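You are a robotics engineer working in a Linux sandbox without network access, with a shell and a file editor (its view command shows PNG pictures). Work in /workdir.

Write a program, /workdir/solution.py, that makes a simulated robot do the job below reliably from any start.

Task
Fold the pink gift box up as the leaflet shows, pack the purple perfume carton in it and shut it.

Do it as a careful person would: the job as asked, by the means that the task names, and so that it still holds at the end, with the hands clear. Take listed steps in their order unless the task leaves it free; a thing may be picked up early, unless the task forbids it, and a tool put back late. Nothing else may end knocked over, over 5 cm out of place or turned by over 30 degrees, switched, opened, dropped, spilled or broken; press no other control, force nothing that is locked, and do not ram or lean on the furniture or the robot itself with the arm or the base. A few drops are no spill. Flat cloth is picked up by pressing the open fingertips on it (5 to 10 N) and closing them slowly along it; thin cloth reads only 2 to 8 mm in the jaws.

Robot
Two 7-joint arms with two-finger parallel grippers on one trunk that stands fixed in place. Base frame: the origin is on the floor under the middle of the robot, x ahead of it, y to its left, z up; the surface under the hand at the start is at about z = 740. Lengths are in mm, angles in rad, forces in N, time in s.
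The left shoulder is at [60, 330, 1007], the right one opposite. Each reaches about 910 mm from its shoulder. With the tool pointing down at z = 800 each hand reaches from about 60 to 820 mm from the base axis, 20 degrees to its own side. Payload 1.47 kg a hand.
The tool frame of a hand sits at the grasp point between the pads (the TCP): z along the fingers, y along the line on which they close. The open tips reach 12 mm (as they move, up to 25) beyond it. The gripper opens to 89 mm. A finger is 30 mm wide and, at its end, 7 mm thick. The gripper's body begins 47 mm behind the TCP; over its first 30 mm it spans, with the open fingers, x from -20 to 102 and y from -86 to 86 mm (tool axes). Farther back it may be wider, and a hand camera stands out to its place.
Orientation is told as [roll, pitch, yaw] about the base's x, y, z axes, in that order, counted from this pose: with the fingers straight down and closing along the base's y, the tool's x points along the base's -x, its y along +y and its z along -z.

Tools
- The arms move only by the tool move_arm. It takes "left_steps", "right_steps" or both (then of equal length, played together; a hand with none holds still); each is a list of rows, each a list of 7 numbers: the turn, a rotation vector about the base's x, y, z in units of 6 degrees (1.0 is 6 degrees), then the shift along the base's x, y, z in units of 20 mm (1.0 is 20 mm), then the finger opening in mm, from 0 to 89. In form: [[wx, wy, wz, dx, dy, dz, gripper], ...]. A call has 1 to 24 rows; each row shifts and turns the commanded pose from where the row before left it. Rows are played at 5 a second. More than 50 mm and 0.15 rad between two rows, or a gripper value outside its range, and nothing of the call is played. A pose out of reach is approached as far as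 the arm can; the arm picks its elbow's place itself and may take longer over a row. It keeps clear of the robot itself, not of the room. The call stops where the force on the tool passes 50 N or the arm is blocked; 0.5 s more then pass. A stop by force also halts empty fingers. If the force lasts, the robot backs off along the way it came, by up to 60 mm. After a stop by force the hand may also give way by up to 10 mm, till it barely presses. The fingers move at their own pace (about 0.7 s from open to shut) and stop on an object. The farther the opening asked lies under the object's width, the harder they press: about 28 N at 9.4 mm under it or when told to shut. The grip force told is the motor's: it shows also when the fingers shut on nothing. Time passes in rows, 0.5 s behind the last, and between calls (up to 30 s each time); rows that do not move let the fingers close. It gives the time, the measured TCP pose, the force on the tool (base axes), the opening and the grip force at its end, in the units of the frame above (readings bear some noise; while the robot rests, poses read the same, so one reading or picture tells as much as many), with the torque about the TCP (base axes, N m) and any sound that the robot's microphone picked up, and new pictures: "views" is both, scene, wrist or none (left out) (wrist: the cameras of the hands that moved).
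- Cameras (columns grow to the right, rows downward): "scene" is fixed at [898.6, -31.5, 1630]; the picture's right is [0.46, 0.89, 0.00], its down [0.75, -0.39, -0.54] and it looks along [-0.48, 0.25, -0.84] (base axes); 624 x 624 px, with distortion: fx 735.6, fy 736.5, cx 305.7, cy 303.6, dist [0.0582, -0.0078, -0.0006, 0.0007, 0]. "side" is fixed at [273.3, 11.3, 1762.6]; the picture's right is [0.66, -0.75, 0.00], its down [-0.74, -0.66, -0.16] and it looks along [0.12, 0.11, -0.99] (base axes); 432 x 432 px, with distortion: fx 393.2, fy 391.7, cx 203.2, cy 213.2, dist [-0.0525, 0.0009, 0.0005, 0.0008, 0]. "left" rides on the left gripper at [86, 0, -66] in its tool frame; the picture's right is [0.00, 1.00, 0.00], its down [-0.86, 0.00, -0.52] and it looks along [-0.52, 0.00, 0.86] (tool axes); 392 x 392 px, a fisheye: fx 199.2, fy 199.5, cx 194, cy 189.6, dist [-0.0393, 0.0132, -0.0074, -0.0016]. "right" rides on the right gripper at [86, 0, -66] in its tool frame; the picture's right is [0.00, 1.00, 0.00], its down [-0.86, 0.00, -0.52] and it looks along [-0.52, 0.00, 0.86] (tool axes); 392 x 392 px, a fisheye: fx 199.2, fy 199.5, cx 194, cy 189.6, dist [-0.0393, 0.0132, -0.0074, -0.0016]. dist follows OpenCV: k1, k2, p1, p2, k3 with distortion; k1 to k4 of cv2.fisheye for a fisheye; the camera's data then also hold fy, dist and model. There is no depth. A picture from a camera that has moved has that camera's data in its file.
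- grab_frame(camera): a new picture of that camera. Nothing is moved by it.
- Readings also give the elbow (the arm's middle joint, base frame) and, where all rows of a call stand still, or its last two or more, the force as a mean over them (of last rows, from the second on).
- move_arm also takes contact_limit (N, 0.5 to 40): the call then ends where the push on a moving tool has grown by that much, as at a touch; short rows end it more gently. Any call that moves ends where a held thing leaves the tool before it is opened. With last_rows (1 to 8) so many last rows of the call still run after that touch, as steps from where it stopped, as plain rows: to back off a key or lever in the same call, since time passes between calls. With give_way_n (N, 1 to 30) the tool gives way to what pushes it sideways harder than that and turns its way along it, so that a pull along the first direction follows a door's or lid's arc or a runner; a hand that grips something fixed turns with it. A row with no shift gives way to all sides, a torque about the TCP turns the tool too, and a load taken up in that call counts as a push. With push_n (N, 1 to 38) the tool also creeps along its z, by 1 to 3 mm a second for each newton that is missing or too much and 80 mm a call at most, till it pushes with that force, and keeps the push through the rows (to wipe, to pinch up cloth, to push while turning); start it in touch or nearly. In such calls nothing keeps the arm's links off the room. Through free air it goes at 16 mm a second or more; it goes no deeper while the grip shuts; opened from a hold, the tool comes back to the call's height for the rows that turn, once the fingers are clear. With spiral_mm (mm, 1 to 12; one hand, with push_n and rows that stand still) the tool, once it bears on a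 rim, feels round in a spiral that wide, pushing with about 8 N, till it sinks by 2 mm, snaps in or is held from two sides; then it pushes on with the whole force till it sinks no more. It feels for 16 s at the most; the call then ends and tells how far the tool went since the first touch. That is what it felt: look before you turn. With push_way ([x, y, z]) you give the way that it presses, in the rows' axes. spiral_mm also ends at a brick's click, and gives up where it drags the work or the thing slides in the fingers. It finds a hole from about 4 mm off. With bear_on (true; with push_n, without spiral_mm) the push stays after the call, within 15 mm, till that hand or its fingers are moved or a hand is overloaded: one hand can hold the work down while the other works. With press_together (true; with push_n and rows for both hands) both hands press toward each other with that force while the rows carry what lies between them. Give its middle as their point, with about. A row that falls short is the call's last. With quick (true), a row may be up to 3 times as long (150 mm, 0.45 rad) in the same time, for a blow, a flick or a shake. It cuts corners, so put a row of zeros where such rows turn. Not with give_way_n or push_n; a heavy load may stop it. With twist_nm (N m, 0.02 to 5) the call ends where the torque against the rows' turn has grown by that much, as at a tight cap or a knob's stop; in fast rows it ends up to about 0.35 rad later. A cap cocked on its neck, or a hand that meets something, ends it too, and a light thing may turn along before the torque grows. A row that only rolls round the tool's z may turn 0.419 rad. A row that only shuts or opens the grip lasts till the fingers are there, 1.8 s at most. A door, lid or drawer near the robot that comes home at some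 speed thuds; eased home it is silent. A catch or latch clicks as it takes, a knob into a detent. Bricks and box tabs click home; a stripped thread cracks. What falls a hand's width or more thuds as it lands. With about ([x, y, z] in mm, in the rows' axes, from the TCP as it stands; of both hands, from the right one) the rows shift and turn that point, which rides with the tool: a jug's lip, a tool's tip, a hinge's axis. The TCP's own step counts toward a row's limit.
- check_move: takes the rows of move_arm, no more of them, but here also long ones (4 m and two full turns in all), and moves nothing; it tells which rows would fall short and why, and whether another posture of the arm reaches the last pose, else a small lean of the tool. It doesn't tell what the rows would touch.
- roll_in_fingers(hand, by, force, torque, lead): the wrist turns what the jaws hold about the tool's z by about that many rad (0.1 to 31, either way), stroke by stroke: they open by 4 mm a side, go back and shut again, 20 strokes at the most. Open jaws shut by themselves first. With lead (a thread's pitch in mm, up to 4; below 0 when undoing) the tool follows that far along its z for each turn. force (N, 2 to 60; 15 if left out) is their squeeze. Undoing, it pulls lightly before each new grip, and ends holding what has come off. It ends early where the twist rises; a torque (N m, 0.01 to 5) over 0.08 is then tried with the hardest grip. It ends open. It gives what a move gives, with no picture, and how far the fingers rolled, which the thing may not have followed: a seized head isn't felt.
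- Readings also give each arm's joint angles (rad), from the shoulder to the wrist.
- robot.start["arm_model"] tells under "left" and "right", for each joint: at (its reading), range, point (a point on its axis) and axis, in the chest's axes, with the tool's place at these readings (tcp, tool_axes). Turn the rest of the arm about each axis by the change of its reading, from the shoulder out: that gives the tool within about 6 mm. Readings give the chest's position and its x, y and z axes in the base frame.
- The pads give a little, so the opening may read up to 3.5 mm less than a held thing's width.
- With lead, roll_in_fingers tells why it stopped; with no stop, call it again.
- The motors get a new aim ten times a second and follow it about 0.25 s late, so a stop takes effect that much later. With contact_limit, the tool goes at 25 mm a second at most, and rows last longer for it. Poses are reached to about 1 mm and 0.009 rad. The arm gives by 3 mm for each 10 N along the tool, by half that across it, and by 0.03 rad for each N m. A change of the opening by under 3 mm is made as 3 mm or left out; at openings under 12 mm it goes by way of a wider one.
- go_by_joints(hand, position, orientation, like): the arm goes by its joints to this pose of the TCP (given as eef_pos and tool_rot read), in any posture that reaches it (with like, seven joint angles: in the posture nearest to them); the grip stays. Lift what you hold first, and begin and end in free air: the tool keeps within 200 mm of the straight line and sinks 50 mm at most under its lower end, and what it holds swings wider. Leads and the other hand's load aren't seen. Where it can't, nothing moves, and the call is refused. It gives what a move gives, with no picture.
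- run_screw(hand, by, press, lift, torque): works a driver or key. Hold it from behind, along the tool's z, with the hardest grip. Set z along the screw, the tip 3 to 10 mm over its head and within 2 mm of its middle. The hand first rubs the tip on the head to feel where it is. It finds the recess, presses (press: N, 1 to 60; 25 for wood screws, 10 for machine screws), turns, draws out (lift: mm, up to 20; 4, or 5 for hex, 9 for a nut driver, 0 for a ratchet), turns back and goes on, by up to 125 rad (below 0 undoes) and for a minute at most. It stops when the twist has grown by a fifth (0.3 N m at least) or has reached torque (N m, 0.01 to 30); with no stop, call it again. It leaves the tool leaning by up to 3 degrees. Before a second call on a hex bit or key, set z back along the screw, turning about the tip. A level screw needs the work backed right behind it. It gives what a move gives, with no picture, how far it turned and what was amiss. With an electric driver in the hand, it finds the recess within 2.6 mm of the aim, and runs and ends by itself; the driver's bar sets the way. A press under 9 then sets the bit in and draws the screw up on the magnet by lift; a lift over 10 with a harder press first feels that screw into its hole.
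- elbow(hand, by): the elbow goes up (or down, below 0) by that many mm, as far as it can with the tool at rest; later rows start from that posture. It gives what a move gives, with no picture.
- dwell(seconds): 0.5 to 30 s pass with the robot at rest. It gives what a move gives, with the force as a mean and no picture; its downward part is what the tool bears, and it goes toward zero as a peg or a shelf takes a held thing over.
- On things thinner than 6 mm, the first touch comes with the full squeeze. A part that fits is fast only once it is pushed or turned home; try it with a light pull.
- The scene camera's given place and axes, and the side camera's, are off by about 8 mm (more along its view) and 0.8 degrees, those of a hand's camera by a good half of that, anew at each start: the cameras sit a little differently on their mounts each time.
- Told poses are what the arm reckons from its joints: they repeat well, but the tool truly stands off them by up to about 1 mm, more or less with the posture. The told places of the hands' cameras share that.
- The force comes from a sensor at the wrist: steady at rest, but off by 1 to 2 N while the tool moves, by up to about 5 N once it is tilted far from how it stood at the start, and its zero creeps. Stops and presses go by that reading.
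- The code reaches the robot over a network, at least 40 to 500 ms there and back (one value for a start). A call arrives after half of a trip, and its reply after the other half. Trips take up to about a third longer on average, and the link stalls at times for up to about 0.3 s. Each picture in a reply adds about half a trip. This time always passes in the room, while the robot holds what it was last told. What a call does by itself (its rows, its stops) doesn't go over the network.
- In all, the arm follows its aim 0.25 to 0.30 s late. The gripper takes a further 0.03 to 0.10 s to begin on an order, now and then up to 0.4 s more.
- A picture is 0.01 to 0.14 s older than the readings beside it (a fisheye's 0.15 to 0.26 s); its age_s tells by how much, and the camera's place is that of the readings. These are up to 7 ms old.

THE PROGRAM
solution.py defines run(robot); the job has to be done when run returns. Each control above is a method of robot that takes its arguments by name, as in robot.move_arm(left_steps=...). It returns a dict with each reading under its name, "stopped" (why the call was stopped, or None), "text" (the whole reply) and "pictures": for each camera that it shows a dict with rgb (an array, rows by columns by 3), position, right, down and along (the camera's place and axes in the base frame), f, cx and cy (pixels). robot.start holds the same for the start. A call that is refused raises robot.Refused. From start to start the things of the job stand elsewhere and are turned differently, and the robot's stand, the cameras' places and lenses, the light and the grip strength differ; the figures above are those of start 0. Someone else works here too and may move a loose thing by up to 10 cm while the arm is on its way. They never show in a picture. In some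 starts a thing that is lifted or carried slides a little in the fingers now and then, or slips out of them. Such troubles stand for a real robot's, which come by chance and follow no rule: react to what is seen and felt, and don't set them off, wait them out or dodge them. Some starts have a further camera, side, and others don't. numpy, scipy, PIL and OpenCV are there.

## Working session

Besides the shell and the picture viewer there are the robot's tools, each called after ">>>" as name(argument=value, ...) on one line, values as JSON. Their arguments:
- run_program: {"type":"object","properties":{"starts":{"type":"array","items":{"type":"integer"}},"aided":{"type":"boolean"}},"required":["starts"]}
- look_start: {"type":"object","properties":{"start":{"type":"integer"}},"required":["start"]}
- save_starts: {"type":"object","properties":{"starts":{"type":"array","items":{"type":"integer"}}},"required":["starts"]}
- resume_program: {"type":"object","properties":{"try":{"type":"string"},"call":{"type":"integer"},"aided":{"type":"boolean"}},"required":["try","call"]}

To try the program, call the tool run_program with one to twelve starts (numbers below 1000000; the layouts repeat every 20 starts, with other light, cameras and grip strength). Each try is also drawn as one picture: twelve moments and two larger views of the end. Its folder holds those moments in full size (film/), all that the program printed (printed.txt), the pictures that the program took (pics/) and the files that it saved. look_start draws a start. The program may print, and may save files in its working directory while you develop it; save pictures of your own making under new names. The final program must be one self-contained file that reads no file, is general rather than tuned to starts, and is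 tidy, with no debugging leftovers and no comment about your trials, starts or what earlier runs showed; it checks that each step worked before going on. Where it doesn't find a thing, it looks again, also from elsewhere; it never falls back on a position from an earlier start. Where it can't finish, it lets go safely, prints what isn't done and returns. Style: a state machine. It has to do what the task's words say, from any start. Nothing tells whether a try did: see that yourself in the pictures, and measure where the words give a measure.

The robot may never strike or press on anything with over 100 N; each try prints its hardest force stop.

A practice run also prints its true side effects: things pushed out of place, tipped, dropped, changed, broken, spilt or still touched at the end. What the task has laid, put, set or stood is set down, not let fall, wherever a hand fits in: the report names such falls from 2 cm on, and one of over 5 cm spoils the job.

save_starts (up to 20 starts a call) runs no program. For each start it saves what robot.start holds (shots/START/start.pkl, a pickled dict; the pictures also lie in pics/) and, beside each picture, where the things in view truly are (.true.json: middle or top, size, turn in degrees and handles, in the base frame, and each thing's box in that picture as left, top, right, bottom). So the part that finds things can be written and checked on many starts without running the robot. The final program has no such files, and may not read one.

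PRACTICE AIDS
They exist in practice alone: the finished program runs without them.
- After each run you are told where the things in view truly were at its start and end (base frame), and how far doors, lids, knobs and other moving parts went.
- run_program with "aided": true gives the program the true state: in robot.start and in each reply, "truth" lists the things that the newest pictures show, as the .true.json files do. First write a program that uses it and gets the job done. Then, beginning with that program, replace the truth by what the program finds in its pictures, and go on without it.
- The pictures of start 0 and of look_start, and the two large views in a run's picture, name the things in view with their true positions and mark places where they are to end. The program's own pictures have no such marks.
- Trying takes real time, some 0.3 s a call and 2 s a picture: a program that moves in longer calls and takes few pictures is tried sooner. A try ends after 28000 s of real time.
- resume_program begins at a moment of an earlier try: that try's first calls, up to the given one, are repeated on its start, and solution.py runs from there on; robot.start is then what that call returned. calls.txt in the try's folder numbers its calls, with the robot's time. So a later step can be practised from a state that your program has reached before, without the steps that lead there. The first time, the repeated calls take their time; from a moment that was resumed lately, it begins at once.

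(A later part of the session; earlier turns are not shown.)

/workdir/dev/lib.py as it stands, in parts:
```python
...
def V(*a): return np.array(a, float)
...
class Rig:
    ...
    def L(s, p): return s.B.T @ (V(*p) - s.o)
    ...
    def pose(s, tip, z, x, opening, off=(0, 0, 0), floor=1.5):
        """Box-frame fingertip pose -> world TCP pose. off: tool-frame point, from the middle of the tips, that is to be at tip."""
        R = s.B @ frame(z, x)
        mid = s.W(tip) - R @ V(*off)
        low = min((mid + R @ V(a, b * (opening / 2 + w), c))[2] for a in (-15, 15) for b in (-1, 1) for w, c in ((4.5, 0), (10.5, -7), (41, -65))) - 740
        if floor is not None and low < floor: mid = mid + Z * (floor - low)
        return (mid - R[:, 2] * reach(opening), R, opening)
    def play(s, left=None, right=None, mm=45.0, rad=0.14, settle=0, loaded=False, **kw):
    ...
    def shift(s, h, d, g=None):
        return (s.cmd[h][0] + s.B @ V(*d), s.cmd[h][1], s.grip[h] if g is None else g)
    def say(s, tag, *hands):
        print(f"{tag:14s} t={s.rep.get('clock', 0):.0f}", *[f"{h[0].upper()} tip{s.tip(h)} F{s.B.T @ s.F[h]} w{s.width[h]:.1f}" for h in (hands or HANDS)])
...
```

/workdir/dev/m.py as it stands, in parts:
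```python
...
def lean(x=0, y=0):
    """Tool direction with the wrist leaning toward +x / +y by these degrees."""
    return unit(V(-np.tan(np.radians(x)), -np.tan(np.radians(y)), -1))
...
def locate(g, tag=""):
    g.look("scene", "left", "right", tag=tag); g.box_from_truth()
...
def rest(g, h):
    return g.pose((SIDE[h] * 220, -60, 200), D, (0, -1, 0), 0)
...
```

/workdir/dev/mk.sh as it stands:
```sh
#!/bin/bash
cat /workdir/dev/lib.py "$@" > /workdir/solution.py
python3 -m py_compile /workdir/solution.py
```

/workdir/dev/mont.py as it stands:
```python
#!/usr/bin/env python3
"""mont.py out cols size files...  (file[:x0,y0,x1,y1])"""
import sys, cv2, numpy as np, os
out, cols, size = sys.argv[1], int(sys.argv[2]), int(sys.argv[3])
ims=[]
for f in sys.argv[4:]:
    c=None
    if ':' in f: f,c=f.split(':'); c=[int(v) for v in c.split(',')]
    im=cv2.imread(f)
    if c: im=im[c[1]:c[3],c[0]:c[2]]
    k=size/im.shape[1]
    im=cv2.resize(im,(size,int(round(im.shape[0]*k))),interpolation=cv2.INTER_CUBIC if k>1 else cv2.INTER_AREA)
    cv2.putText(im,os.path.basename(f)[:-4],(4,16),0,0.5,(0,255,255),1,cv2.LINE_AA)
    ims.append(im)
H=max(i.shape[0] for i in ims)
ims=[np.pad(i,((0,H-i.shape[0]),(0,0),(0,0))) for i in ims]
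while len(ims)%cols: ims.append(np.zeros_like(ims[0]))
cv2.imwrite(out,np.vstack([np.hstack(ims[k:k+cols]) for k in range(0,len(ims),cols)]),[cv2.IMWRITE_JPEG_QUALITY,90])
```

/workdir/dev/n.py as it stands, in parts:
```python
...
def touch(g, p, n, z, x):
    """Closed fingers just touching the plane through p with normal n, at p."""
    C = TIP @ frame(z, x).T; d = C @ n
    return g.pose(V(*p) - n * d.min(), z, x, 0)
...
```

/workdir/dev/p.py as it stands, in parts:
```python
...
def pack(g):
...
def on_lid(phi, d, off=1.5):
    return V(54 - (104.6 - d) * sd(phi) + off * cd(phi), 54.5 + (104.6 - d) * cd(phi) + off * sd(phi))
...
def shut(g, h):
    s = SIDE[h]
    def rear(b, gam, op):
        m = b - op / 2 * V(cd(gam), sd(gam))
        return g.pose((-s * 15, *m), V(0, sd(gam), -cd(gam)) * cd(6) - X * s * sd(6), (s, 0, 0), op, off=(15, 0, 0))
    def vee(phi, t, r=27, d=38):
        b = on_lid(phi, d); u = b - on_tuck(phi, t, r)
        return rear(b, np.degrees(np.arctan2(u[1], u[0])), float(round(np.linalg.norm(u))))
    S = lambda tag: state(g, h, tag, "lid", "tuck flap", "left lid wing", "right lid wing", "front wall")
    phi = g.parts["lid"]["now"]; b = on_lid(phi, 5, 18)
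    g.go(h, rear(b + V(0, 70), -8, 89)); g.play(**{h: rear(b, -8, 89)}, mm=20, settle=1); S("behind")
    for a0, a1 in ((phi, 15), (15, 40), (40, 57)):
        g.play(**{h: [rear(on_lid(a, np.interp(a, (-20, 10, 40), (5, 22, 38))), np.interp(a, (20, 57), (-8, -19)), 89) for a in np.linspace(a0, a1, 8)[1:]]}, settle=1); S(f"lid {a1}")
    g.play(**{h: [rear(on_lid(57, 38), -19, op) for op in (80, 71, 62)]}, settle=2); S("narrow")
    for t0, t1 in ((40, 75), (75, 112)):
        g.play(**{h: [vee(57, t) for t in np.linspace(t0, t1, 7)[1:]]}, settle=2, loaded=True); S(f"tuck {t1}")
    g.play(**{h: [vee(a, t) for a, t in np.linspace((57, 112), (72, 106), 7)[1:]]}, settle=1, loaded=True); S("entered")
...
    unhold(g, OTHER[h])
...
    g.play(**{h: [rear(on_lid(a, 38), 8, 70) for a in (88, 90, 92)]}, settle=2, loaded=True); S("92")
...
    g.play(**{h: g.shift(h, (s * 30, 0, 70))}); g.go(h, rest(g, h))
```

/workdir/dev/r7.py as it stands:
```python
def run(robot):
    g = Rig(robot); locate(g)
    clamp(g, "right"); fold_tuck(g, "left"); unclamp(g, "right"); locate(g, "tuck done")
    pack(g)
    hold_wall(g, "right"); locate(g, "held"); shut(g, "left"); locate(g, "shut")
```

>>> resume_program(try="056_start3", call=583, aided=true)

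```text
start 3: the program ran to its end; ended at 1018 s after 139 calls; force stops 0; side effects: none; picture: runs/058_start3/film.png
truly, at the start (base frame, mm): pink gift box middle [475.0, 142.0, 741.0], turned -97.0 degrees; purple perfume carton middle [557.0, -112.0, 758.0], turned 21.0 degrees; pink gift box inside top [479.0, 142.0, 743.0], turned -97.0 degrees; pink gift box right inner wall middle [452.0, -36.0, 741.0], turned to 0.0 degrees (shut 90.0, open 0.0); pink gift box right wall top middle [456.0, -7.0, 741.0], turned to 0.0 degrees (shut 90.0, open 0.0); pink gift box right back ear middle [539.0, 19.0, 741.0], turned to 0.0 degrees (shut 90.0, open 0.0); pink gift box right outer wall middle [460.0, 23.0, 741.0], turned to -0.0 degrees (shut 90.0, open 0.0); pink gift box right lid wing middle [622.0, 21.0, 741.0], turned to 0.0 degrees (shut 90.0, open 0.0); pink gift box right front ear middle [382.0, 40.0, 741.0], turned to -0.0 degrees (shut 90.0, open 0.0); pink gift box left front ear middle [411.0, 265.0, 741.0], turned to -0.0 degrees (shut 90.0, open 0.0); pink gift box front wall middle [396.0, 152.0, 741.0], turned to 0.0 degrees (shut 90.0, open 0.0); pink gift box left outer wall middle [491.0, 261.0, 741.0], turned to -0.0 degrees (shut 90.0, open 0.0); pink gift box back wall middle [555.0, 132.0, 741.0], turned to -0.0 degrees (shut 90.0, open 0.0); pink gift box left wall top middle [494.0, 291.0, 741.0], turned to 0.0 degrees (shut 90.0, open 0.0); pink gift box left inner wall middle [498.0, 320.0, 741.0], turned to 0.0 degrees (shut 90.0, open 0.0); pink gift box lid middle [633.0, 122.0, 741.0], turned to -0.0 degrees (shut 90.0, open 0.0)
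truly, at the end (base frame, mm): pink gift box middle [528.0, 162.0, 741.0], turned -80.0 degrees; purple perfume carton middle [524.0, 157.0, 761.0], turned 100.0 degrees; pink gift box inside top [532.0, 163.0, 743.0], turned -80.0 degrees; pink gift box left lid wing middle [513.0, 241.0, 812.0], turned to 95.0 degrees (shut 90.0, open 0.0); pink gift box left wall top middle [513.0, 251.0, 794.0], turned to 93.5 degrees (shut 90.0, open 0.0); pink gift box tuck flap middle [476.0, 153.0, 858.0], turned to 37.8 degrees (shut 90.0, open 0.0); pink gift box left outer wall middle [512.0, 254.0, 768.0], turned to 89.5 degrees (shut 90.0, open 0.0); pink gift box left inner wall middle [513.0, 247.0, 768.0], turned to 85.7 degrees (shut 90.0, open 0.0); pink gift box right lid wing middle [541.0, 83.0, 812.0], turned to 96.5 degrees (shut 90.0, open 0.0); pink gift box right wall top middle [544.0, 73.0, 794.0], turned to 93.0 degrees (shut 90.0, open 0.0); pink gift box lid middle [539.0, 164.0, 826.0], turned to 51.0 degrees (shut 90.0, open 0.0); pink gift box right outer wall middle [544.0, 70.0, 768.0], turned to 89.5 degrees (shut 90.0, open 0.0); pink gift box front wall middle [475.0, 153.0, 768.0], turned to 90.3 degrees (shut 90.0, open 0.0); pink gift box back wall middle [581.0, 171.0, 768.0], turned to 91.3 degrees (shut 90.0, open 0.0); gift box leaflet middle [846.0, 35.0, 873.0], turned -91.0 degrees
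truly, parts that move: pink gift box right inner wall turns from 90 (shut) to 0 (open) degrees: 0 at the start, 0 to 86.3 on the way, 86.3 at the end; pink gift box right wall top turns from 90 (shut) to 0 (open) degrees: 0 at the start, 0 to 93 on the way, 93 at the end; pink gift box right back ear turns from 90 (shut) to 0 (open) degrees: 0 at the start, 0 to 89.5 on the way, 89.5 at the end; pink gift box right outer wall turns from 90 (shut) to 0 (open) degrees: -0 at the start, -0 to 90.1 on the way, 89.5 at the end; pink gift box right lid wing turns from 90 (shut) to 0 (open) degrees: 0 at the start, 0 to 96.5 on the way, 96.5 at the end; pink gift box right front ear turns from 90 (shut) to 0 (open) degrees: -0 at the start, -0 to 89.5 on the way, 89.5 at the end; pink gift box left front ear turns from 90 (shut) to 0 (open) degrees: -0 at the start, -0 to 89.5 on the way, 89.5 at the end; pink gift box front wall turns from 90 (shut) to 0 (open) degrees: 0 at the start, 0 to 90.3 on the way, 90.3 at the end
```

```bash
cd /workdir; dev/lg; tail -1 $(ls -d runs/* | tail -1)/calls.txt
```

```text
/workdir/runs/058_start3/
  >  BW=89 FW=90 LIW=86 LLW=95 LOW=90 LWT=94 lid=-19 RIW=86 RLW=96 ROW=90 RWT=93 box (array([512., 138.,   1.]), -86.0, 0)
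clamp          t=864 R tip[ 28.3 -54.2  31. ] F[ 0.3 -0.   0. ] w2.9
pinch 3.1 [-25.   91.9 164.9] F [0.7 0.4 0.9] other [ 1.1  0.4 -0.2] [-0.4, -18.0, 89.4] [0. 0. 2.] -86.0 0
(35, 35)  [-24.9 114.2 153.7] F [-1.1 -0.7  4.9] other [1.2 2.  0.4] [32.4, -30.9, 88.0] [0. 0. 2.] -86.0 0
(60, 70)  [-24.7 143.6 121.7] F [-0.   1.3  5.3] other [1.9 0.6 1. ] [67.7, -54.8, 87.1] [0. 0. 2.] -86.0 0
(60, 92)  [-24.9 139.3 118.8] F [-1.4  1.2  4.4] other [1.7 0.4 1. ] [90.8, -56.1, 87.6] [0. 0. 2.] -86.0 0
free      [-24.7  81.3 222.7] F [0.5 0.4 0.3] other [ 0.6  0.3 -0.2] [46.2, -29.0, 89.9] [0. 0. 2.] -86.0 0
  > tuck done BW=90 FW=90 LBE=90 LIW=86 LLW=95 LOW=90 LWT=94 lid=-29 RIW=86 RLW=96 ROW=90 RWT=93 TF=46 box (array([0., 0., 1.]), -86.0, 0)
grip 52.0 16.8
weight [-0.2 -0.7 -2.9]
over      [ 0.2 -5.5 84.8] F [ 1.   0.6 -2.7] other [0.6 0.6 0.5] [-29.0] [0. 0. 1.] -86.0 0
low       [ 0.2 -6.2 29. ] F [ 0.6  0.6 -2.8] other [0.6 0.6 0.5] [-29.0] [0. 0. 1.] -86.0 0
   STOPPED: stopped in row 4 (right hand): the force on the tool changed by as much as was asked; the commanded pose now l
set       [ 0.1 -6.  21.5] F [ 1.1  0.2 -2.6] other [0.6 0.6 0.6] [-29.0] [0. 0. 1.] -86.0 0
open      [ 0.1 -6.1 22.9] F [ 0.9  0.3 -0.4] other [0.7 0.5 0.5] [-29.0] [0. 0. 1.] -86.0 0
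  > packed BW=90 FW=90 LIW=86 LLW=95 LOW=90 LWT=94 lid=-29 RFE=90 RIW=86 RLW=96 ROW=90 RWT=93 TF=46 box (array([0., 0., 1.]), -86.0, 0)
[ 0.6 -5.1 21. ]
hold           t=954 R tip[89.6 -5.5 56.7] F[ 1.3 -0.7 26.7] w0.0
  > held BW=90 FW=90 LIW=86 LLW=95 LOW=90 LWT=94 lid=-29 RIW=86 RLW=96 ROW=90 RWT=93 TF=46 box (array([0., 0., 1.]), -86.0, 0)
behind    [ 31.1  74.  140.6] F [0.9 0.3 0.3] other [ 0.8  0.4 -0.4] [-29.0, 46.1, 95.0, 96.5, 90.2] [-11.    0.8   1. ] -87.0 0
lid 15    [ 29.2  -8.8 139.9] F [0.5 1.2 0.8] other [ 0.4  0.1 -0.5] [11.5, 46.1, 95.0, 96.5, 90.2] [-11.   -0.2   1. ] -87.0 0
lid 40    [ 29.9 -30.2 119.5] F [0.5 2.  3.4] other [ 0.5  0.1 -0.3] [35.7, 46.1, 95.0, 96.5, 90.2] [-11.   -0.2   1. ] -87.0 0
lid 57    [ 29.7 -42.6 107.9] F [0.9 1.4 3.6] other [ 0.5  0.2 -0.4] [53.8, 46.1, 95.0, 96.5, 90.2] [-11.   -0.2   1. ] -87.0 0
narrow    [ 30.6 -30.8 103.1] F [ 1.5 -0.1  2.2] other [ 0.4  0.2 -0.5] [50.2, 59.5, 95.0, 96.5, 90.2] [-11.6  -8.2   1. ] -92.0 0
tuck 75   [ 29.5 -28.4  95. ] F [ 0.8 -0.6  2.4] other [ 0.8  0.2 -0.7] [57.2, 65.1, 95.0, 96.5, 90.2] [-16.8   3.2   1. ] -86.0 0
tuck 112  [ 29.2 -21.1  90.8] F [ 0.4 -0.4  1.8] other [ 0.8  0.4 -0.6] [62.8, 62.0, 95.0, 96.5, 90.2] [-22.8  17.6   1. ] -80.0 0
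entered   [ 30.1 -28.4  70. ] F [ 0.9 -1.   1.3] other [ 0.8  0.3 -0.6] [74.0, 60.5, 95.0, 96.5, 90.2] [-22.8  17.6   1. ] -80.0 0
opened    [ 30.  -42.7  69.7] F [-0.2  1.9  1.6] other [ 1.   0.3 -0.3] [73.6, 46.3, 95.0, 96.5, 90.2] [-22.8  17.6   1. ] -80.0 0
86        [ 29.4 -46.8  57.4] F [0.4 0.2 1.7] other [ 0.4 -0.1 -0.4] [84.9, 46.3, 95.0, 96.5, 90.2] [-22.8  17.6   1. ] -80.0 0
   OFF left 4.3 0.015
92        [ 29.7 -44.6  54.2] F [0.3 1.3 7.8] other [ 0.3 -0.3 -0.5] [86.3, 38.0, 95.0, 96.5, 90.2] [-22.8  17.6   1. ] -80.0 0
released  [ 29.2 -30.4  95.1] F [0.3 0.5 0.2] other [ 0.4 -0.1 -0.5] [57.0, 37.8, 95.0, 96.5, 90.3] [-22.8  17.6   1. ] -80.0 0
   OFF left 4.7 0.093
  > shut BW=91 FW=90 LIW=86 LLW=95 LOW=90 LWT=94 lid=51 RLW=96 ROW=90 RWT=93 TF=38 box (array([-22.8,  17.6,   1. ]), -80.0, 0)
722 1017.5 s grab_frame
```

```bash
cd /workdir
awk '$2>935 && $2<960' runs/058_start3/calls.txt | tr '\n' ';'; python3 - <<'E'
s=open('/workdir/dev/p.py').read()
a=s.index('    phi = g.parts["lid"]["now"]; b = on_lid')
s=s[:a]+'''    phi = g.parts["lid"]["now"]; b = on_lid(phi, 5, 18)
    g.go(h, rear(b + V(0, 70), -8, 89)); g.play(**{h: rear(b, -8, 89)}, mm=20, settle=1); S("behind")
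    for a0, a1 in ((phi, 30), (30, 66)):
        g.play(**{h: [rear(on_lid(a, np.interp(a, (-20, 10, 40), (5, 22, 38))), np.interp(a, (20, 57), (-8, -17)), 89) for a in np.linspace(a0, a1, 10)[1:]]}, settle=1); S(f"lid {a1}")
    z = lean(45, 10); x = (0, 1, 0); Bp = lambda d: touch(g, V(18, 56, 40) + d, Y, z, x)
    g.go("right", Bp(V(130, 20, 70))); g.play(right=Bp(V(0, 14, 0)), mm=25); g.play(right=Bp(V(0, 0, 0)), mm=4, settle=1); g.say("bumper")
    g.play(**{h: [rear(on_lid(66, 38), -17, op) for op in (80, 71, 61)]}, settle=2); S("narrow")
    for a0, a1 in (((66, 40), (60, 75)), ((60, 75), (57, 112))):
        g.play(**{h: [vee(a, t) for a, t in np.linspace(a0, a1, 7)[1:]]}, settle=2, loaded=True); S(f"tuck {a1}")
    g.play(**{h: [vee(a, t) for a, t in np.linspace((57, 112), (72, 108), 7)[1:]]}, settle=1, loaded=True); S("entered")
    g.play(**{h: [rear(on_lid(72, 38), gam, float(round(op))) for gam, op in np.linspace((24, 43), (15, 70), 6)[1:]]}, settle=2, loaded=True); S("opened")
    g.play(**{h: [rear(on_lid(a, 38), gam, 70) for a, gam in np.linspace((72, 15), (86, 8), 6)[1:]]}, settle=1, loaded=True); S("86")
    g.play(**{h: [rear(on_lid(a, 38), 8, 70) for a in (88, 90, 92, 94)]}, settle=2, loaded=True); S("94")
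    g.play(right=[Bp(V(0, 14, 0)), Bp(V(130, 20, 70))]); g.go("right", rest(g, "right"))
    g.play(**{h: [rear(on_lid(a, 38), 8, 70) for a in np.linspace(90, 50, 12)]}, settle=2); S("released")
    g.play(**{h: g.shift(h, (s * 30, 0, 70))}); g.go(h, rest(g, h))
'''
open('/workdir/dev/p.py','w').write(s)
open('/workdir/dev/r7.py','w').write('''def run(robot):
    g = Rig(robot); locate(g)
    shut(g, "left"); locate(g, "shut")
''')
E
dev/mk.sh dev/m.py dev/n.py dev/o.py dev/p.py dev/r7.py
```

```text
642 936.7 s move_arm;643 936.8 s grab_frame;644 936.9 s grab_frame;645 937.0 s grab_frame;646 938.5 s move_arm;647 938.6 s grab_frame;648 938.8 s grab_frame;649 938.9 s grab_frame;650 940.5 s move_arm;651 943.6 s move_arm;652 943.7 s grab_frame;653 943.9 s grab_frame;654 944.0 s grab_frame;655 949.5 s move_arm;656 950.8 s move_arm;657 952.2 s move_arm;658 954.5 s move_arm;659 954.5 s grab_frame;660 954.7 s grab_frame;661 954.8 s grab_frame;
```

>>> resume_program(try="058_start3", call=654, aided=true)

```text
start 3: the program ran to its end; ended at 1013 s after 64 calls; force stops 1, the hardest at 62 N; side effects: none; picture: runs/059_start3/film.png
truly, at the start (base frame, mm): pink gift box middle [475.0, 142.0, 741.0], turned -97.0 degrees; purple perfume carton middle [557.0, -112.0, 758.0], turned 21.0 degrees; pink gift box inside top [479.0, 142.0, 743.0], turned -97.0 degrees; pink gift box right inner wall middle [452.0, -36.0, 741.0], turned to 0.0 degrees (shut 90.0, open 0.0); pink gift box right wall top middle [456.0, -7.0, 741.0], turned to 0.0 degrees (shut 90.0, open 0.0); pink gift box right back ear middle [539.0, 19.0, 741.0], turned to 0.0 degrees (shut 90.0, open 0.0); pink gift box right outer wall middle [460.0, 23.0, 741.0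], turned to -0.0 degrees (shut 90.0, open 0.0); pink gift box right lid wing middle [622.0, 21.0, 741.0], turned to 0.0 degrees (shut 90.0, open 0.0); pink gift box right front ear middle [382.0, 40.0, 741.0], turned to -0.0 degrees (shut 90.0, open 0.0); pink gift box left front ear middle [411.0, 265.0, 741.0], turned to -0.0 degrees (shut 90.0, open 0.0); pink gift box front wall middle [396.0, 152.0, 741.0], turned to 0.0 degrees (shut 90.0, open 0.0); pink gift box left outer wall middle [491.0, 261.0, 741.0], turned to -0.0 degrees (shut 90.0, open 0.0); pink gift box back wall middle [555.0, 132.0, 741.0], turned to -0.0 degrees (shut 90.0, open 0.0); pink gift box left wall top middle [494.0, 291.0, 741.0], turned to 0.0 degrees (shut 90.0, open 0.0); pink gift box left inner wall middle [498.0, 320.0, 741.0], turned to 0.0 degrees (shut 90.0, open 0.0); pink gift box lid middle [633.0, 122.0, 741.0], turned to -0.0 degrees (shut 90.0, open 0.0)
truly, at the end (base frame, mm): pink gift box middle [316.0, 144.0, 793.0], turned -94.0 degrees; purple perfume carton middle [459.0, -210.0, 758.0], turned 21.0 degrees; pink gift box inside top [319.0, 144.0, 790.0], turned -94.0 degrees; pink gift box left wall top middle [373.0, 231.0, 807.0], turned to 93.4 degrees (shut 90.0, open 0.0); pink gift box left outer wall middle [348.0, 236.0, 800.0], turned to 89.5 degrees (shut 90.0, open 0.0); pink gift box left inner wall middle [347.0, 228.0, 800.0], turned to 85.8 degrees (shut 90.0, open 0.0); pink gift box right wall top middle [361.0, 51.0, 807.0], turned to 93.0 degrees (shut 90.0, open 0.0); pink gift box left lid wing middle [442.0, 216.0, 767.0], turned to 94.9 degrees (shut 90.0, open 0.0); pink gift box right front ear middle [326.0, 53.0, 829.0], turned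 to 89.5 degrees (shut 90.0, open 0.0); pink gift box right lid wing middle [432.0, 56.0, 767.0], turned to 96.5 degrees (shut 90.0, open 0.0); pink gift box right outer wall middle [336.0, 49.0, 800.0], turned to 89.5 degrees (shut 90.0, open 0.0); pink gift box right inner wall middle [336.0, 56.0, 800.0], turned to 86.3 degrees (shut 90.0, open 0.0); pink gift box front wall middle [327.0, 143.0, 852.0], turned to 90.2 degrees (shut 90.0, open 0.0); pink gift box lid middle [434.0, 136.0, 749.0], turned to -24.0 degrees (shut 90.0, open 0.0); pink gift box tuck flap middle [503.0, 132.0, 756.0], turned to 45.7 degrees (shut 90.0, open 0.0); pink gift box back wall middle [356.0, 141.0, 748.0], turned to 90.5 degrees (shut 90.0, open 0.0)
truly, parts that move: pink gift box right inner wall turns from 90 (shut) to 0 (open) degrees: 0 at the start, 0 to 86.3 on the way, 86.3 at the end; pink gift box right wall top turns from 90 (shut) to 0 (open) degrees: 0 at the start, 0 to 93 on the way, 93 at the end; pink gift box right back ear turns from 90 (shut) to 0 (open) degrees: 0 at the start, 0 to 89.5 on the way, 89.5 at the end; pink gift box right outer wall turns from 90 (shut) to 0 (open) degrees: -0 at the start, -0 to 89.5 on the way, 89.5 at the end; pink gift box right lid wing turns from 90 (shut) to 0 (open) degrees: 0 at the start, 0 to 96.5 on the way, 96.5 at the end; pink gift box right front ear turns from 90 (shut) to 0 (open) degrees: -0 at the start, -0 to 89.5 on the way, 89.5 at the end; pink gift box left front ear turns from 90 (shut) to 0 (open) degrees: -0 at the start, -0 to -0 on the way, -0 at the end; pink gift box front wall turns from 90 (shut) to 0 (open) degrees: 0 at the start, 0 to 90.2 on the way, 90.2 at the end
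```

```bash
cd /workdir; dev/lg; tail -1 $(ls -d runs/* | tail -1)/calls.txt
```

```text
/workdir/runs/059_start3/
  >  BW=90 FW=90 LIW=86 LLW=95 LOW=90 LWT=94 lid=-29 RIW=86 RLW=96 ROW=90 RWT=93 TF=46 box (array([512., 138.,   1.]), -86.0, 0)
behind    [ 30.5  74.2 140.5] F [1.1 0.1 0.6] other [ 0.7 -0.  -0.3] [-29.0, 46.2, 95.1, 96.5, 90.2] [0. 0. 1.] -86.0 0
   OFF left 19.8 0.054
lid 30    [ 28.8 -12.7 143.6] F [-0.2  8.2 25.2] other [ 0.6  0.5 -0.4] [-17.4, 44.9, 95.0, 96.5, 90.2] [ -2.4 -48.    1. ] -90.0 0
   STOPPED: stopped in row 3 (left hand): the force on the tool passed its limit at 62 N (the readings are from after the 
lid 66    [ 29.6  -9.6 143. ] F [1.9 0.6 1.9] other [ 0.6 -0.1 -0.7] [-21.6, 46.0, 95.0, 96.5, 90.2] [ -4.7 -52.8   1. ] -91.0 0
bumper         t=970 L tip[ 29.1 -10.7 142.7] F[1.  0.7 0.8] w88.8 R tip[17.8 70.8 40.5] F[ 1.   0.5 -0.4] w0.0
narrow    [ 28.9 -36.1  93. ] F [0.9 0.3 0.7] other [ 0.8  0.6 -0.4] [-30.6, 46.0, 95.0, 96.5, 90.2] [ -20.7 -182.    26. ] -93.0 27
tuck (60, 75) [ 30.1 -29.4  90.7] F [0.7 0.6 0.2] other [ 0.8  0.3 -0.4] [-30.0, 46.0, 95.0, 96.5, 90.2] [ -20.2 -188.1   34. ] -94.0 37
tuck (57, 112) [ 30.  -20.9  90.5] F [0.3 0.4 0.3] other [ 1.1  0.2 -0.3] [-29.9, 46.0, 95.0, 96.5, 90.2] [ -20.3 -190.    33. ] -94.0 36
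entered   [ 29.7 -28.5  69.8] F [0.2 0.5 0. ] other [ 0.8  0.3 -0.2] [-25.0, 47.3, 94.9, 96.5, 90.2] [ -22. -214.   45.] -94.0 55
opened    [ 30.4 -42.8  69.5] F [0.3 0.5 0.1] other [ 0.9  0.3 -0.1] [-24.0, 45.7, 94.9, 96.5, 90.2] [ -19.7 -195.1   53. ] -94.0 74
86        [ 30.1 -46.9  57.5] F [0.5 0.6 0.6] other [ 1.1  0.2 -0.2] [-24.0, 45.7, 94.9, 96.5, 90.2] [ -19.7 -195.1   53. ] -94.0 74
94        [ 30.2 -46.9  48.2] F [0.5 0.7 0.4] other [ 0.9  0.3 -0.4] [-24.0, 45.7, 94.9, 96.5, 90.2] [ -19.7 -195.1   53. ] -94.0 74
released  [ 30.  -30.9  95.4] F [0.1 0.2 0.2] other [ 0.7  0.3 -0.5] [-24.0, 45.7, 94.9, 96.5, 90.2] [ -19.7 -195.1   53. ] -94.0 74
   OFF left 6.1 0.091
  > shut BW=90 FW=90 LIW=86 LLW=95 LOW=90 LWT=93 lid=-24 RFE=90 RIW=86 RLW=96 ROW=90 RWT=93 TF=46 box (array([ -19.7, -195.1,   53. ]), -94.0, 74)
718 1013.1 s grab_frame
```

```bash
cd /workdir; ls runs/059_start3/film runs/059_start3/pics | head -24 | tr '\n' ' '; f=($(ls runs/059_start3/pics/*.png | head -3)); python3 dev/mont.py /tmp/a.jpg 3 420 ${f[@]}; cat runs/059_start3/printed.txt | head
```

```text
runs/059_start3/film: 00_848s.png 01_895s.png 02_957s.png 03_961s.png 04_962s.png 05_975s.png 06_977s.png 07_983s.png 08_985s.png 09_987s.png 10_1013s.png 11_1013s.png  runs/059_start3/pics: 717_right.json 717_right.png 718_scene.json 718_scene.png 719_left.json 719_left.png 720_right.json 720_right.png 726_left.json 
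```

View /tmp/a.jpg

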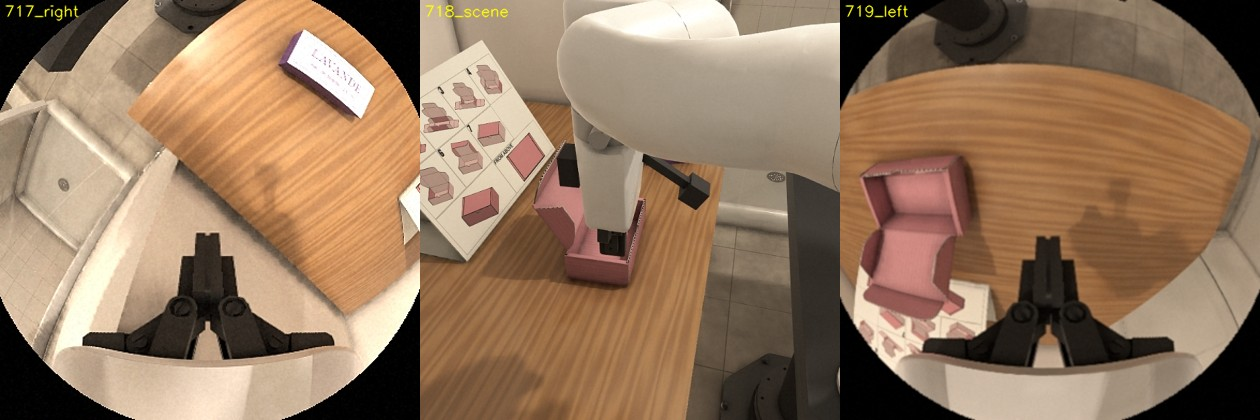

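```bash
cd /workdir
awk '$2>895 && $2<925' runs/058_start3/calls.txt | tr '\n' ';'; cat > dev/r7.py <<'E'
def run(robot):
    g = Rig(robot); locate(g); pack(g)
    if np.linalg.norm(g.L(g.parts["purple perfume carton"]["centre"])[:2]) > 30: return
    shut(g, "left"); locate(g, "shut")
E
dev/mk.sh dev/m.py dev/n.py dev/o.py dev/p.py dev/r7.py
```

```text
618 897.6 s move_arm;619 899.0 s move_arm;620 900.4 s move_arm;621 906.0 s move_arm;622 911.4 s move_arm;623 911.5 s grab_frame;624 911.6 s grab_frame;625 911.8 s grab_frame;626 917.3 s move_arm;627 919.2 s move_arm;628 920.0 s move_arm;629 922.1 s move_arm;630 922.9 s move_arm;631 924.3 s move_arm;
```

>>> resume_program(try="058_start3", call=622, aided=true)

```text
start 3: the program ran to its end; ended at 1015 s after 91 calls; force stops 0; side effects: none; picture: runs/060_start3/film.png
truly, at the start (base frame, mm): pink gift box middle [475.0, 142.0, 741.0], turned -97.0 degrees; purple perfume carton middle [557.0, -112.0, 758.0], turned 21.0 degrees; pink gift box inside top [479.0, 142.0, 743.0], turned -97.0 degrees; pink gift box right inner wall middle [452.0, -36.0, 741.0], turned to 0.0 degrees (shut 90.0, open 0.0); pink gift box right wall top middle [456.0, -7.0, 741.0], turned to 0.0 degrees (shut 90.0, open 0.0); pink gift box right back ear middle [539.0, 19.0, 741.0], turned to 0.0 degrees (shut 90.0, open 0.0); pink gift box right outer wall middle [460.0, 23.0, 741.0], turned to -0.0 degrees (shut 90.0, open 0.0); pink gift box right lid wing middle [622.0, 21.0, 741.0], turned to 0.0 degrees (shut 90.0, open 0.0); pink gift box right front ear middle [382.0, 40.0, 741.0], turned to -0.0 degrees (shut 90.0, open 0.0); pink gift box left front ear middle [411.0, 265.0, 741.0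], turned to -0.0 degrees (shut 90.0, open 0.0); pink gift box front wall middle [396.0, 152.0, 741.0], turned to 0.0 degrees (shut 90.0, open 0.0); pink gift box left outer wall middle [491.0, 261.0, 741.0], turned to -0.0 degrees (shut 90.0, open 0.0); pink gift box back wall middle [555.0, 132.0, 741.0], turned to -0.0 degrees (shut 90.0, open 0.0); pink gift box left wall top middle [494.0, 291.0, 741.0], turned to 0.0 degrees (shut 90.0, open 0.0); pink gift box left inner wall middle [498.0, 320.0, 741.0], turned to 0.0 degrees (shut 90.0, open 0.0); pink gift box lid middle [633.0, 122.0, 741.0], turned to -0.0 degrees (shut 90.0, open 0.0)
truly, at the end (base frame, mm): pink gift box middle [514.0, 142.0, 741.0], turned -87.0 degrees; purple perfume carton middle [508.0, 140.0, 761.0], turned 94.0 degrees; pink gift box inside top [518.0, 142.0, 743.0], turned -87.0 degrees; pink gift box left lid wing middle [508.0, 222.0, 811.0], turned to 95.0 degrees (shut 90.0, open 0.0); pink gift box right lid wing middle [517.0, 62.0, 811.0], turned to 96.5 degrees (shut 90.0, open 0.0); pink gift box left wall top middle [509.0, 232.0, 794.0], turned to 93.5 degrees (shut 90.0, open 0.0); pink gift box right wall top middle [519.0, 52.0, 794.0], turned to 93.0 degrees (shut 90.0, open 0.0); pink gift box left outer wall middle [508.0, 235.0, 768.0], turned to 89.5 degrees (shut 90.0, open 0.0); pink gift box tuck flap middle [461.0, 139.0, 849.0], turned to 55.0 degrees (shut 90.0, open 0.0); pink gift box left inner wall middle [509.0, 228.0, 768.0], turned to 85.7 degrees (shut 90.0, open 0.0); pink gift box right outer wall middle [519.0, 48.0, 768.0], turned to 89.5 degrees (shut 90.0, open 0.0); pink gift box lid middle [525.0, 142.0, 826.0], turned to 52.7 degrees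 (shut 90.0, open 0.0); pink gift box front wall middle [460.0, 139.0, 768.0], turned to 90.8 degrees (shut 90.0, open 0.0); pink gift box back wall middle [567.0, 145.0, 768.0], turned to 90.9 degrees (shut 90.0, open 0.0); gift box leaflet middle [846.0, 35.0, 873.0], turned -91.0 degrees
truly, parts that move: pink gift box right inner wall turns from 90 (shut) to 0 (open) degrees: 0 at the start, 0 to 86.2 on the way, 86.2 at the end; pink gift box right wall top turns from 90 (shut) to 0 (open) degrees: 0 at the start, 0 to 93 on the way, 93 at the end; pink gift box right back ear turns from 90 (shut) to 0 (open) degrees: 0 at the start, 0 to 89.5 on the way, 89.5 at the end; pink gift box right outer wall turns from 90 (shut) to 0 (open) degrees: -0 at the start, -0 to 89.5 on the way, 89.5 at the end; pink gift box right lid wing turns from 90 (shut) to 0 (open) degrees: 0 at the start, 0 to 96.5 on the way, 96.5 at the end; pink gift box right front ear turns from 90 (shut) to 0 (open) degrees: -0 at the start, -0 to 89.5 on the way, 89.5 at the end; pink gift box left front ear turns from 90 (shut) to 0 (open) degrees: -0 at the start, -0 to 89.5 on the way, 89.5 at the end; pink gift box front wall turns from 90 (shut) to 0 (open) degrees: 0 at the start, 0 to 91.5 on the way, 90.8 at the end
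```

```bash
cd /workdir; dev/lg; tail -1 $(ls -d runs/* | tail -1)/calls.txt
```

```text
/workdir/runs/060_start3/
  >  BW=90 FW=90 LIW=86 LLW=95 LOW=90 LWT=94 lid=-29 RIW=86 RLW=96 ROW=90 RWT=93 TF=46 box (array([512., 138.,   1.]), -86.0, 0)
grip 52.0 16.5
weight [ 0.8 -0.7 -3.1]
over      [ 1.  -5.6 85.8] F [ 0.8  0.1 -2.7] other [0.5 0.3 0.4] [-29.0] [0. 0. 1.] -86.0 0
low       [-0.7 -5.8 28.6] F [ 0.7  0.2 -2.5] other [0.5 0.3 0.3] [-29.0] [0. 0. 1.] -86.0 0
   STOPPED: stopped in row 4 (right hand): the force on the tool changed by as much as was asked; the commanded pose now l
set       [ 0.2 -5.5 21.6] F [ 0.7 -0.  -2.3] other [0.5 0.3 0.3] [-29.0] [0. 0. 1.] -86.0 0
open      [ 0.2 -5.7 22.9] F [ 0.4 -0.3 -0.4] other [0.5 0.3 0.3] [-29.0] [0. 0. 1.] -86.0 0
  > packed BW=90 FW=90 LIW=86 LLW=95 LOW=90 LWT=94 lid=-29 RFE=90 RIW=86 RLW=96 ROW=90 RWT=93 TF=46 box (array([0., 0., 1.]), -86.0, 0)
[ 0.6 -5.1 21. ]
behind    [ 28.9  74.4 140.1] F [0.6 0.6 0.7] other [ 0.6  0.2 -0.1] [-29.0, 46.2, 95.1, 96.5, 90.2] [0. 0. 1.] -86.0 0
lid 30    [ 30.5 -24.1 128.1] F [0.8 1.7 1.9] other [ 0.3  0.5 -0.4] [26.0, 46.1, 95.0, 96.5, 90.2] [0. 0. 1.] -87.0 0
lid 66    [ 30.3 -48.9  97.6] F [1.1 1.1 3.6] other [ 0.6  0.3 -0.3] [63.6, 46.0, 95.0, 96.5, 90.2] [0. 0. 1.] -87.0 0
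bumper         t=973 L tip[ 30.4 -48.6  97.6] F[1.5 0.7 3. ] w89.2 R tip[19.1 70.8 39.4] F[ 0.1  0.3 -0.3] w0.0
narrow    [ 29.8 -34.4  93.5] F [0.8 0.6 3.1] other [ 0.4  0.1 -0.5] [61.1, 46.0, 95.0, 96.5, 90.2] [-0.3 -5.   1. ] -89.0 0
tuck (60, 75) [ 30.2 -30.9  89.9] F [ 0.8 -2.1  2.2] other [ 0.6  1.2 -0.5] [63.0, 59.0, 95.0, 96.5, 90.2] [-2.9  2.2  1. ] -86.0 0
tuck (57, 112) [ 30.1 -23.4  89.5] F [ 0.5 -5.3  3. ] other [ 0.1  4.8 -0.6] [60.8, 94.4, 95.0, 96.5, 90.2] [-2.7  4.2  1. ] -87.0 0
   OFF left 7.9 0.008
entered   [ 30.9 -27.1  77.6] F [ -3.5 -10.2  25.8] other [-0.3  5.6 -0.8] [64.1, 97.9, 95.0, 96.5, 91.5] [-2.7  4.2  1. ] -87.0 0
opened    [ 29.8 -42.7  68.8] F [0.2 1.7 1.7] other [ 0.9  0.4 -0.7] [69.9, 63.0, 95.0, 96.5, 90.7] [-3.9  2.3  1. ] -87.0 0
86        [ 30.2 -47.4  57.2] F [-0.2  0.4  2.4] other [ 1.1  0.4 -0.6] [84.1, 54.9, 95.0, 96.5, 90.7] [-3.9  2.3  1. ] -87.0 0
   OFF left 5.8 0.013
94        [ 30.5 -43.6  53. ] F [-0.2  2.7 11.2] other [ 0.8  0.2 -0.7] [86.0, 44.4, 95.0, 96.5, 90.7] [-3.9  2.3  1. ] -87.0 0
released  [ 29.9 -30.8  94.6] F [ 0.8 -0.5  0.6] other [ 0.7  0.5 -0.4] [61.7, 56.6, 95.0, 96.5, 90.8] [-3.9  2.3  1. ] -87.0 0
   OFF left 5.5 0.087
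  > shut BW=91 FW=91 LIW=86 LLW=95 LOW=90 LWT=94 lid=53 RLW=96 ROW=90 RWT=93 TF=55 box (array([-3.9,  2.3,  1. ]), -87.0, 0)
713 1014.9 s grab_frame
```

```bash
cd /workdir
awk '$1>970 && $1<992' runs/060_start3/trace.txt | cut -c1-170; awk '$2>938 && $2<952' runs/060_start3/calls.txt | tr '\n' ';'
```

```text
971.5 l [ 30.4 -48.6  97.6] F[1.7 0.7 3.1] q[ 74  29 -58 113  38  71  92] r [17.1 84.9 40.6] F[ 1.   0.1 -0.4] q[ 16  54  19  78  42  48 -10]
973.1 l [ 30.4 -48.6  97.6] F[1.5 0.7 3. ] q[ 74  29 -58 113  38  71  92] r [19.1 70.8 39.4] F[ 0.1  0.3 -0.3] q[ 15  51  19  82  43  46 -11]
974.8 l [ 29.8 -34.4  93.5] F[0.8 0.6 3.1] q[ 71  32 -57 109  39  74  92] r [18.9 70.9 39.6] F[ 0.4  0.1 -0.5] q[ 15  51  19  82  43  46 -11]
977.6 l [ 30.2 -30.9  89.9] F[ 0.8 -2.1  2.2] q[ 90  22 -67 126  36  48  94] r [19.1 71.2 39.6] F[ 0.6  1.2 -0.5] q[ 15  51  19  82  43  46 -11]
980.3 l [ 30.1 -23.4  89.5] F[ 0.5 -5.3  3. ] q[100  19 -72 133  34  35  96] r [19.8 73.5 39.8] F[ 0.1  4.8 -0.6] q[ 15  51  19  82  43  46 -11]
983.3 l [ 30.9 -27.1  77.6] F[ -3.5 -10.2  25.8] q[109  19 -73 144  39  10  97] r [19.8 73.5 39.8] F[-0.3  5.6 -0.8] q[ 15  51  19  82  43  46 -11]
985.8 l [ 29.8 -42.7  68.8] F[0.2 1.7 1.7] q[104  19 -71 141  37  21  97] r [18.6 70.9 39.7] F[ 0.9  0.4 -0.7] q[ 15  51  19  82  43  46 -11]
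988.1 l [ 30.2 -47.4  57.2] F[-0.2  0.4  2.4] q[ 95  20 -65 137  39  29  94] r [18.8 71.2 39.9] F[ 1.1  0.4 -0.6] q[ 15  51  19  82  43  46 -11]
990.3 l [ 30.5 -43.6  53. ] F[-0.2  2.7 11.2] q[ 94  21 -63 136  41  28  93] r [18.9 71.1 39.9] F[ 0.8  0.2 -0.7] q[ 15  51  19  82  43  46 -11]
646 939.4 s move_arm;647 939.5 s grab_frame;648 939.6 s grab_frame;649 939.8 s grab_frame;650 941.3 s move_arm;651 944.4 s move_arm;652 944.5 s grab_frame;653 944.6 s grab_frame;654 944.7 s grab_frame;655 950.3 s move_arm;
```

```bash
cd /workdir; python3 - <<'E'
s=open('/workdir/dev/p.py').read()
s=s.replace("V(18, 56, 40) + d","V(18, 53.5, 40) + d")
a=s.index('    for a0, a1 in (((66, 40), (60, 75))'); b=s.index('    g.play(**{h: [rear(on_lid(72, 38), gam')
s=s[:a]+'''    def more(pose, d): return (pose[0] + g.B @ Y * d, pose[1], pose[2])
    for a0, a1 in (((66, 40, 0), (58, 75, 2)), ((58, 75, 2), (54, 114, 4))):
        g.play(**{h: [more(vee(a, t), d) for a, t, d in np.linspace(a0, a1, 7)[1:]]}, settle=2, loaded=True); S(f"tuck {a1}"); g.say("")
    g.play(**{h: [more(vee(a, t), 4) for a, t in np.linspace((54, 114), (73, 112), 8)[1:]]}, settle=1, loaded=True); S("entered")
'''+s[b:]
open('/workdir/dev/p.py','w').write(s)
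E
dev/mk.sh dev/m.py dev/n.py dev/o.py dev/p.py dev/r7.py
```

```text
(no output)
```

>>> resume_program(try="058_start3", call=622, aided=true)

```text
start 3: the program ran to its end; ended at 1013 s after 89 calls; force stops 0; side effects: none; picture: runs/061_start3/film.png
truly, at the start (base frame, mm): pink gift box middle [475.0, 142.0, 741.0], turned -97.0 degrees; purple perfume carton middle [557.0, -112.0, 758.0], turned 21.0 degrees; pink gift box inside top [479.0, 142.0, 743.0], turned -97.0 degrees; pink gift box right inner wall middle [452.0, -36.0, 741.0], turned to 0.0 degrees (shut 90.0, open 0.0); pink gift box right wall top middle [456.0, -7.0, 741.0], turned to 0.0 degrees (shut 90.0, open 0.0); pink gift box right back ear middle [539.0, 19.0, 741.0], turned to 0.0 degrees (shut 90.0, open 0.0); pink gift box right outer wall middle [460.0, 23.0, 741.0], turned to -0.0 degrees (shut 90.0, open 0.0); pink gift box right lid wing middle [622.0, 21.0, 741.0], turned to 0.0 degrees (shut 90.0, open 0.0); pink gift box right front ear middle [382.0, 40.0, 741.0], turned to -0.0 degrees (shut 90.0, open 0.0); pink gift box left front ear middle [411.0, 265.0, 741.0], turned to -0.0 degrees (shut 90.0, open 0.0); pink gift box front wall middle [396.0, 152.0, 741.0], turned to 0.0 degrees (shut 90.0, open 0.0); pink gift box left outer wall middle [491.0, 261.0, 741.0], turned to -0.0 degrees (shut 90.0, open 0.0); pink gift box back wall middle [555.0, 132.0, 741.0], turned to -0.0 degrees (shut 90.0, open 0.0); pink gift box left wall top middle [494.0, 291.0, 741.0], turned to 0.0 degrees (shut 90.0, open 0.0); pink gift box left inner wall middle [498.0, 320.0, 741.0], turned to 0.0 degrees (shut 90.0, open 0.0); pink gift box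 lid middle [633.0, 122.0, 741.0], turned to -0.0 degrees (shut 90.0, open 0.0)
truly, at the end (base frame, mm): pink gift box middle [510.0, 142.0, 741.0], turned -89.0 degrees; purple perfume carton middle [504.0, 142.0, 761.0], turned 92.0 degrees; pink gift box inside top [514.0, 142.0, 743.0], turned -89.0 degrees; pink gift box left wall top middle [508.0, 232.0, 794.0], turned to 93.5 degrees (shut 90.0, open 0.0); pink gift box right wall top middle [512.0, 52.0, 794.0], turned to 93.0 degrees (shut 90.0, open 0.0); pink gift box left outer wall middle [508.0, 236.0, 768.0], turned to 89.5 degrees (shut 90.0, open 0.0); pink gift box left lid wing middle [509.0, 222.0, 773.0], turned to 95.0 degrees (shut 90.0, open 0.0); pink gift box right outer wall middle [512.0, 48.0, 768.0], turned to 89.5 degrees (shut 90.0, open 0.0); pink gift box left inner wall middle [508.0, 228.0, 768.0], turned to 85.7 degrees (shut 90.0, open 0.0); pink gift box right lid wing middle [512.0, 62.0, 773.0], turned to 96.5 degrees (shut 90.0, open 0.0); pink gift box right inner wall middle [512.0, 56.0, 768.0], turned to 86.2 degrees (shut 90.0, open 0.0); pink gift box lid middle [511.0, 142.0, 792.0], turned to 91.5 degrees (shut 90.0, open 0.0); pink gift box front wall middle [456.0, 141.0, 768.0], turned to 89.7 degrees (shut 90.0, open 0.0); pink gift box tuck flap middle [459.0, 141.0, 767.0], turned to 88.0 degrees (shut 90.0, open 0.0); pink gift box back wall middle [564.0, 143.0, 768.0], turned to 90.8 degrees (shut 90.0, open 0.0); gift box leaflet middle [846.0, 35.0, 873.0], turned -91.0 degrees
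truly, parts that move: pink gift box right inner wall turns from 90 (shut) to 0 (open) degrees: 0 at the start, 0 to 86.2 on the way, 86.2 at the end; pink gift box right wall top turns from 90 (shut) to 0 (open) degrees: 0 at the start, 0 to 93 on the way, 93 at the end; pink gift box right back ear turns from 90 (shut) to 0 (open) degrees: 0 at the start, 0 to 89.5 on the way, 89.5 at the end; pink gift box right outer wall turns from 90 (shut) to 0 (open) degrees: -0 at the start, -0 to 89.5 on the way, 89.5 at the end; pink gift box right lid wing turns from 90 (shut) to 0 (open) degrees: 0 at the start, 0 to 96.5 on the way, 96.5 at the end; pink gift box right front ear turns from 90 (shut) to 0 (open) degrees: -0 at the start, -0 to 89.5 on the way, 89.5 at the end; pink gift box left front ear turns from 90 (shut) to 0 (open) degrees: -0 at the start, -0 to 89.5 on the way, 89.5 at the end; pink gift box front wall turns from 90 (shut) to 0 (open) degrees: 0 at the start, 0 to 90.2 on the way, 89.7 at the end
```

```bash
cd /workdir; dev/lg | tail -n +11; tail -1 $(ls -d runs/* | tail -1)/calls.txt
```

```text
[ 0.5 -7.1 21. ]
behind    [ 29.8  74.2 140.6] F [0.9 0.6 0.5] other [ 0.5  0.3 -0.3] [-29.0, 46.2, 95.1, 96.5, 90.2] [0. 0. 1.] -86.0 0
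lid 30    [ 29.7 -24.3 127.9] F [0.8 1.8 2. ] other [ 0.5 -0.  -0.2] [25.8, 46.1, 95.0, 96.5, 90.2] [-0.1 -1.   1. ] -87.0 0
lid 66    [ 29.7 -47.9  97.6] F [1.3 1.3 3.4] other [ 0.6  0.3 -0.1] [62.9, 46.0, 95.0, 96.5, 90.2] [-0.1 -1.   1. ] -87.0 0
bumper         t=971 L tip[ 29.7 -47.9  97.7] F[0.6 0.7 2.6] w89.2 R tip[17.  68.5 39.5] F[ 0.7  0.4 -0.8] w0.0
narrow    [ 30.2 -36.   93.4] F [0.6 0.5 2. ] other [ 0.8  0.4 -0.3] [59.6, 46.0, 95.0, 96.5, 90.2] [ 1.4 -9.1  1. ] -91.0 0
tuck (58, 75, 2) [ 29.7 -27.2  93.5] F [ 1.  -2.8  2.4] other [ 0.6  2.9 -0.6] [61.5, 61.2, 95.0, None, 90.2] [-2.   0.1  1. ] -88.0 0
               t=976 L tip[ 29.7 -27.2  93.5] F[ 1.  -2.8  2.4] w54.4 R tip[17.3 69.  39.6] F[ 0.6  2.9 -0.6] w0.0
tuck (54, 114, 4) [ 31.1 -17.5  94.1] F [ 1.1 -8.1  5. ] other [-0.6  7.3 -0.4] [59.5, 110.7, 95.0, None, 90.2] [-0.9  2.1  1. ] -88.0 0
               t=978 L tip[ 31.1 -17.5  94.1] F[ 1.1 -8.1  5. ] w40.4 R tip[18.  71.9 39.7] F[-0.6  7.3 -0.4] w0.0
entered   [ 31.2 -26.5  67. ] F [ 1.1 -5.8  1.7] other [-0.   6.7 -0.3] [77.9, 111.1, 95.0, None, 90.2] [-0.8  3.1  1. ] -88.0 0
opened    [ 29.1 -42.7  68.8] F [0.2 0.7 0.1] other [ 0.4  0.7 -0.5] [77.7, 99.2, 95.0, None, 90.1] [-3.2 -2.8  1. ] -89.0 0
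86        [ 29.7 -46.3  57.9] F [ 0.3 -0.1  3.4] other [ 0.6  0.7 -0.4] [83.7, 95.3, 95.0, None, 90.1] [-3.2 -2.8  1. ] -89.0 0
94        [ 29.8 -45.8  49.4] F [0.1 0.2 4.3] other [ 0.4  0.4 -0.4] [91.5, 88.0, 95.0, None, 89.7] [-3.2 -2.8  1. ] -89.0 0
released  [ 29.9 -29.8  94.5] F [0.5 0.6 0.4] other [ 0.3 -0.3 -0.6] [91.5, 88.0, 95.0, 96.5, 89.7] [-3.2 -2.8  1. ] -89.0 0
   OFF left 4.7 0.094
  > shut BW=91 FW=90 LFE=90 LIW=86 LLW=95 LOW=90 LWT=94 lid=92 RIW=86 RLW=96 ROW=90 RWT=93 TF=88 box (array([-3.2, -2.8,  1. ]), -89.0, 0)
711 1012.5 s grab_frame
```

```bash
cd /workdir; f=($(ls runs/061_start3/pics/*.png | tail -3)); python3 dev/mont.py /tmp/a.jpg 3 480 ${f[@]}
```

```text
(no output)
```

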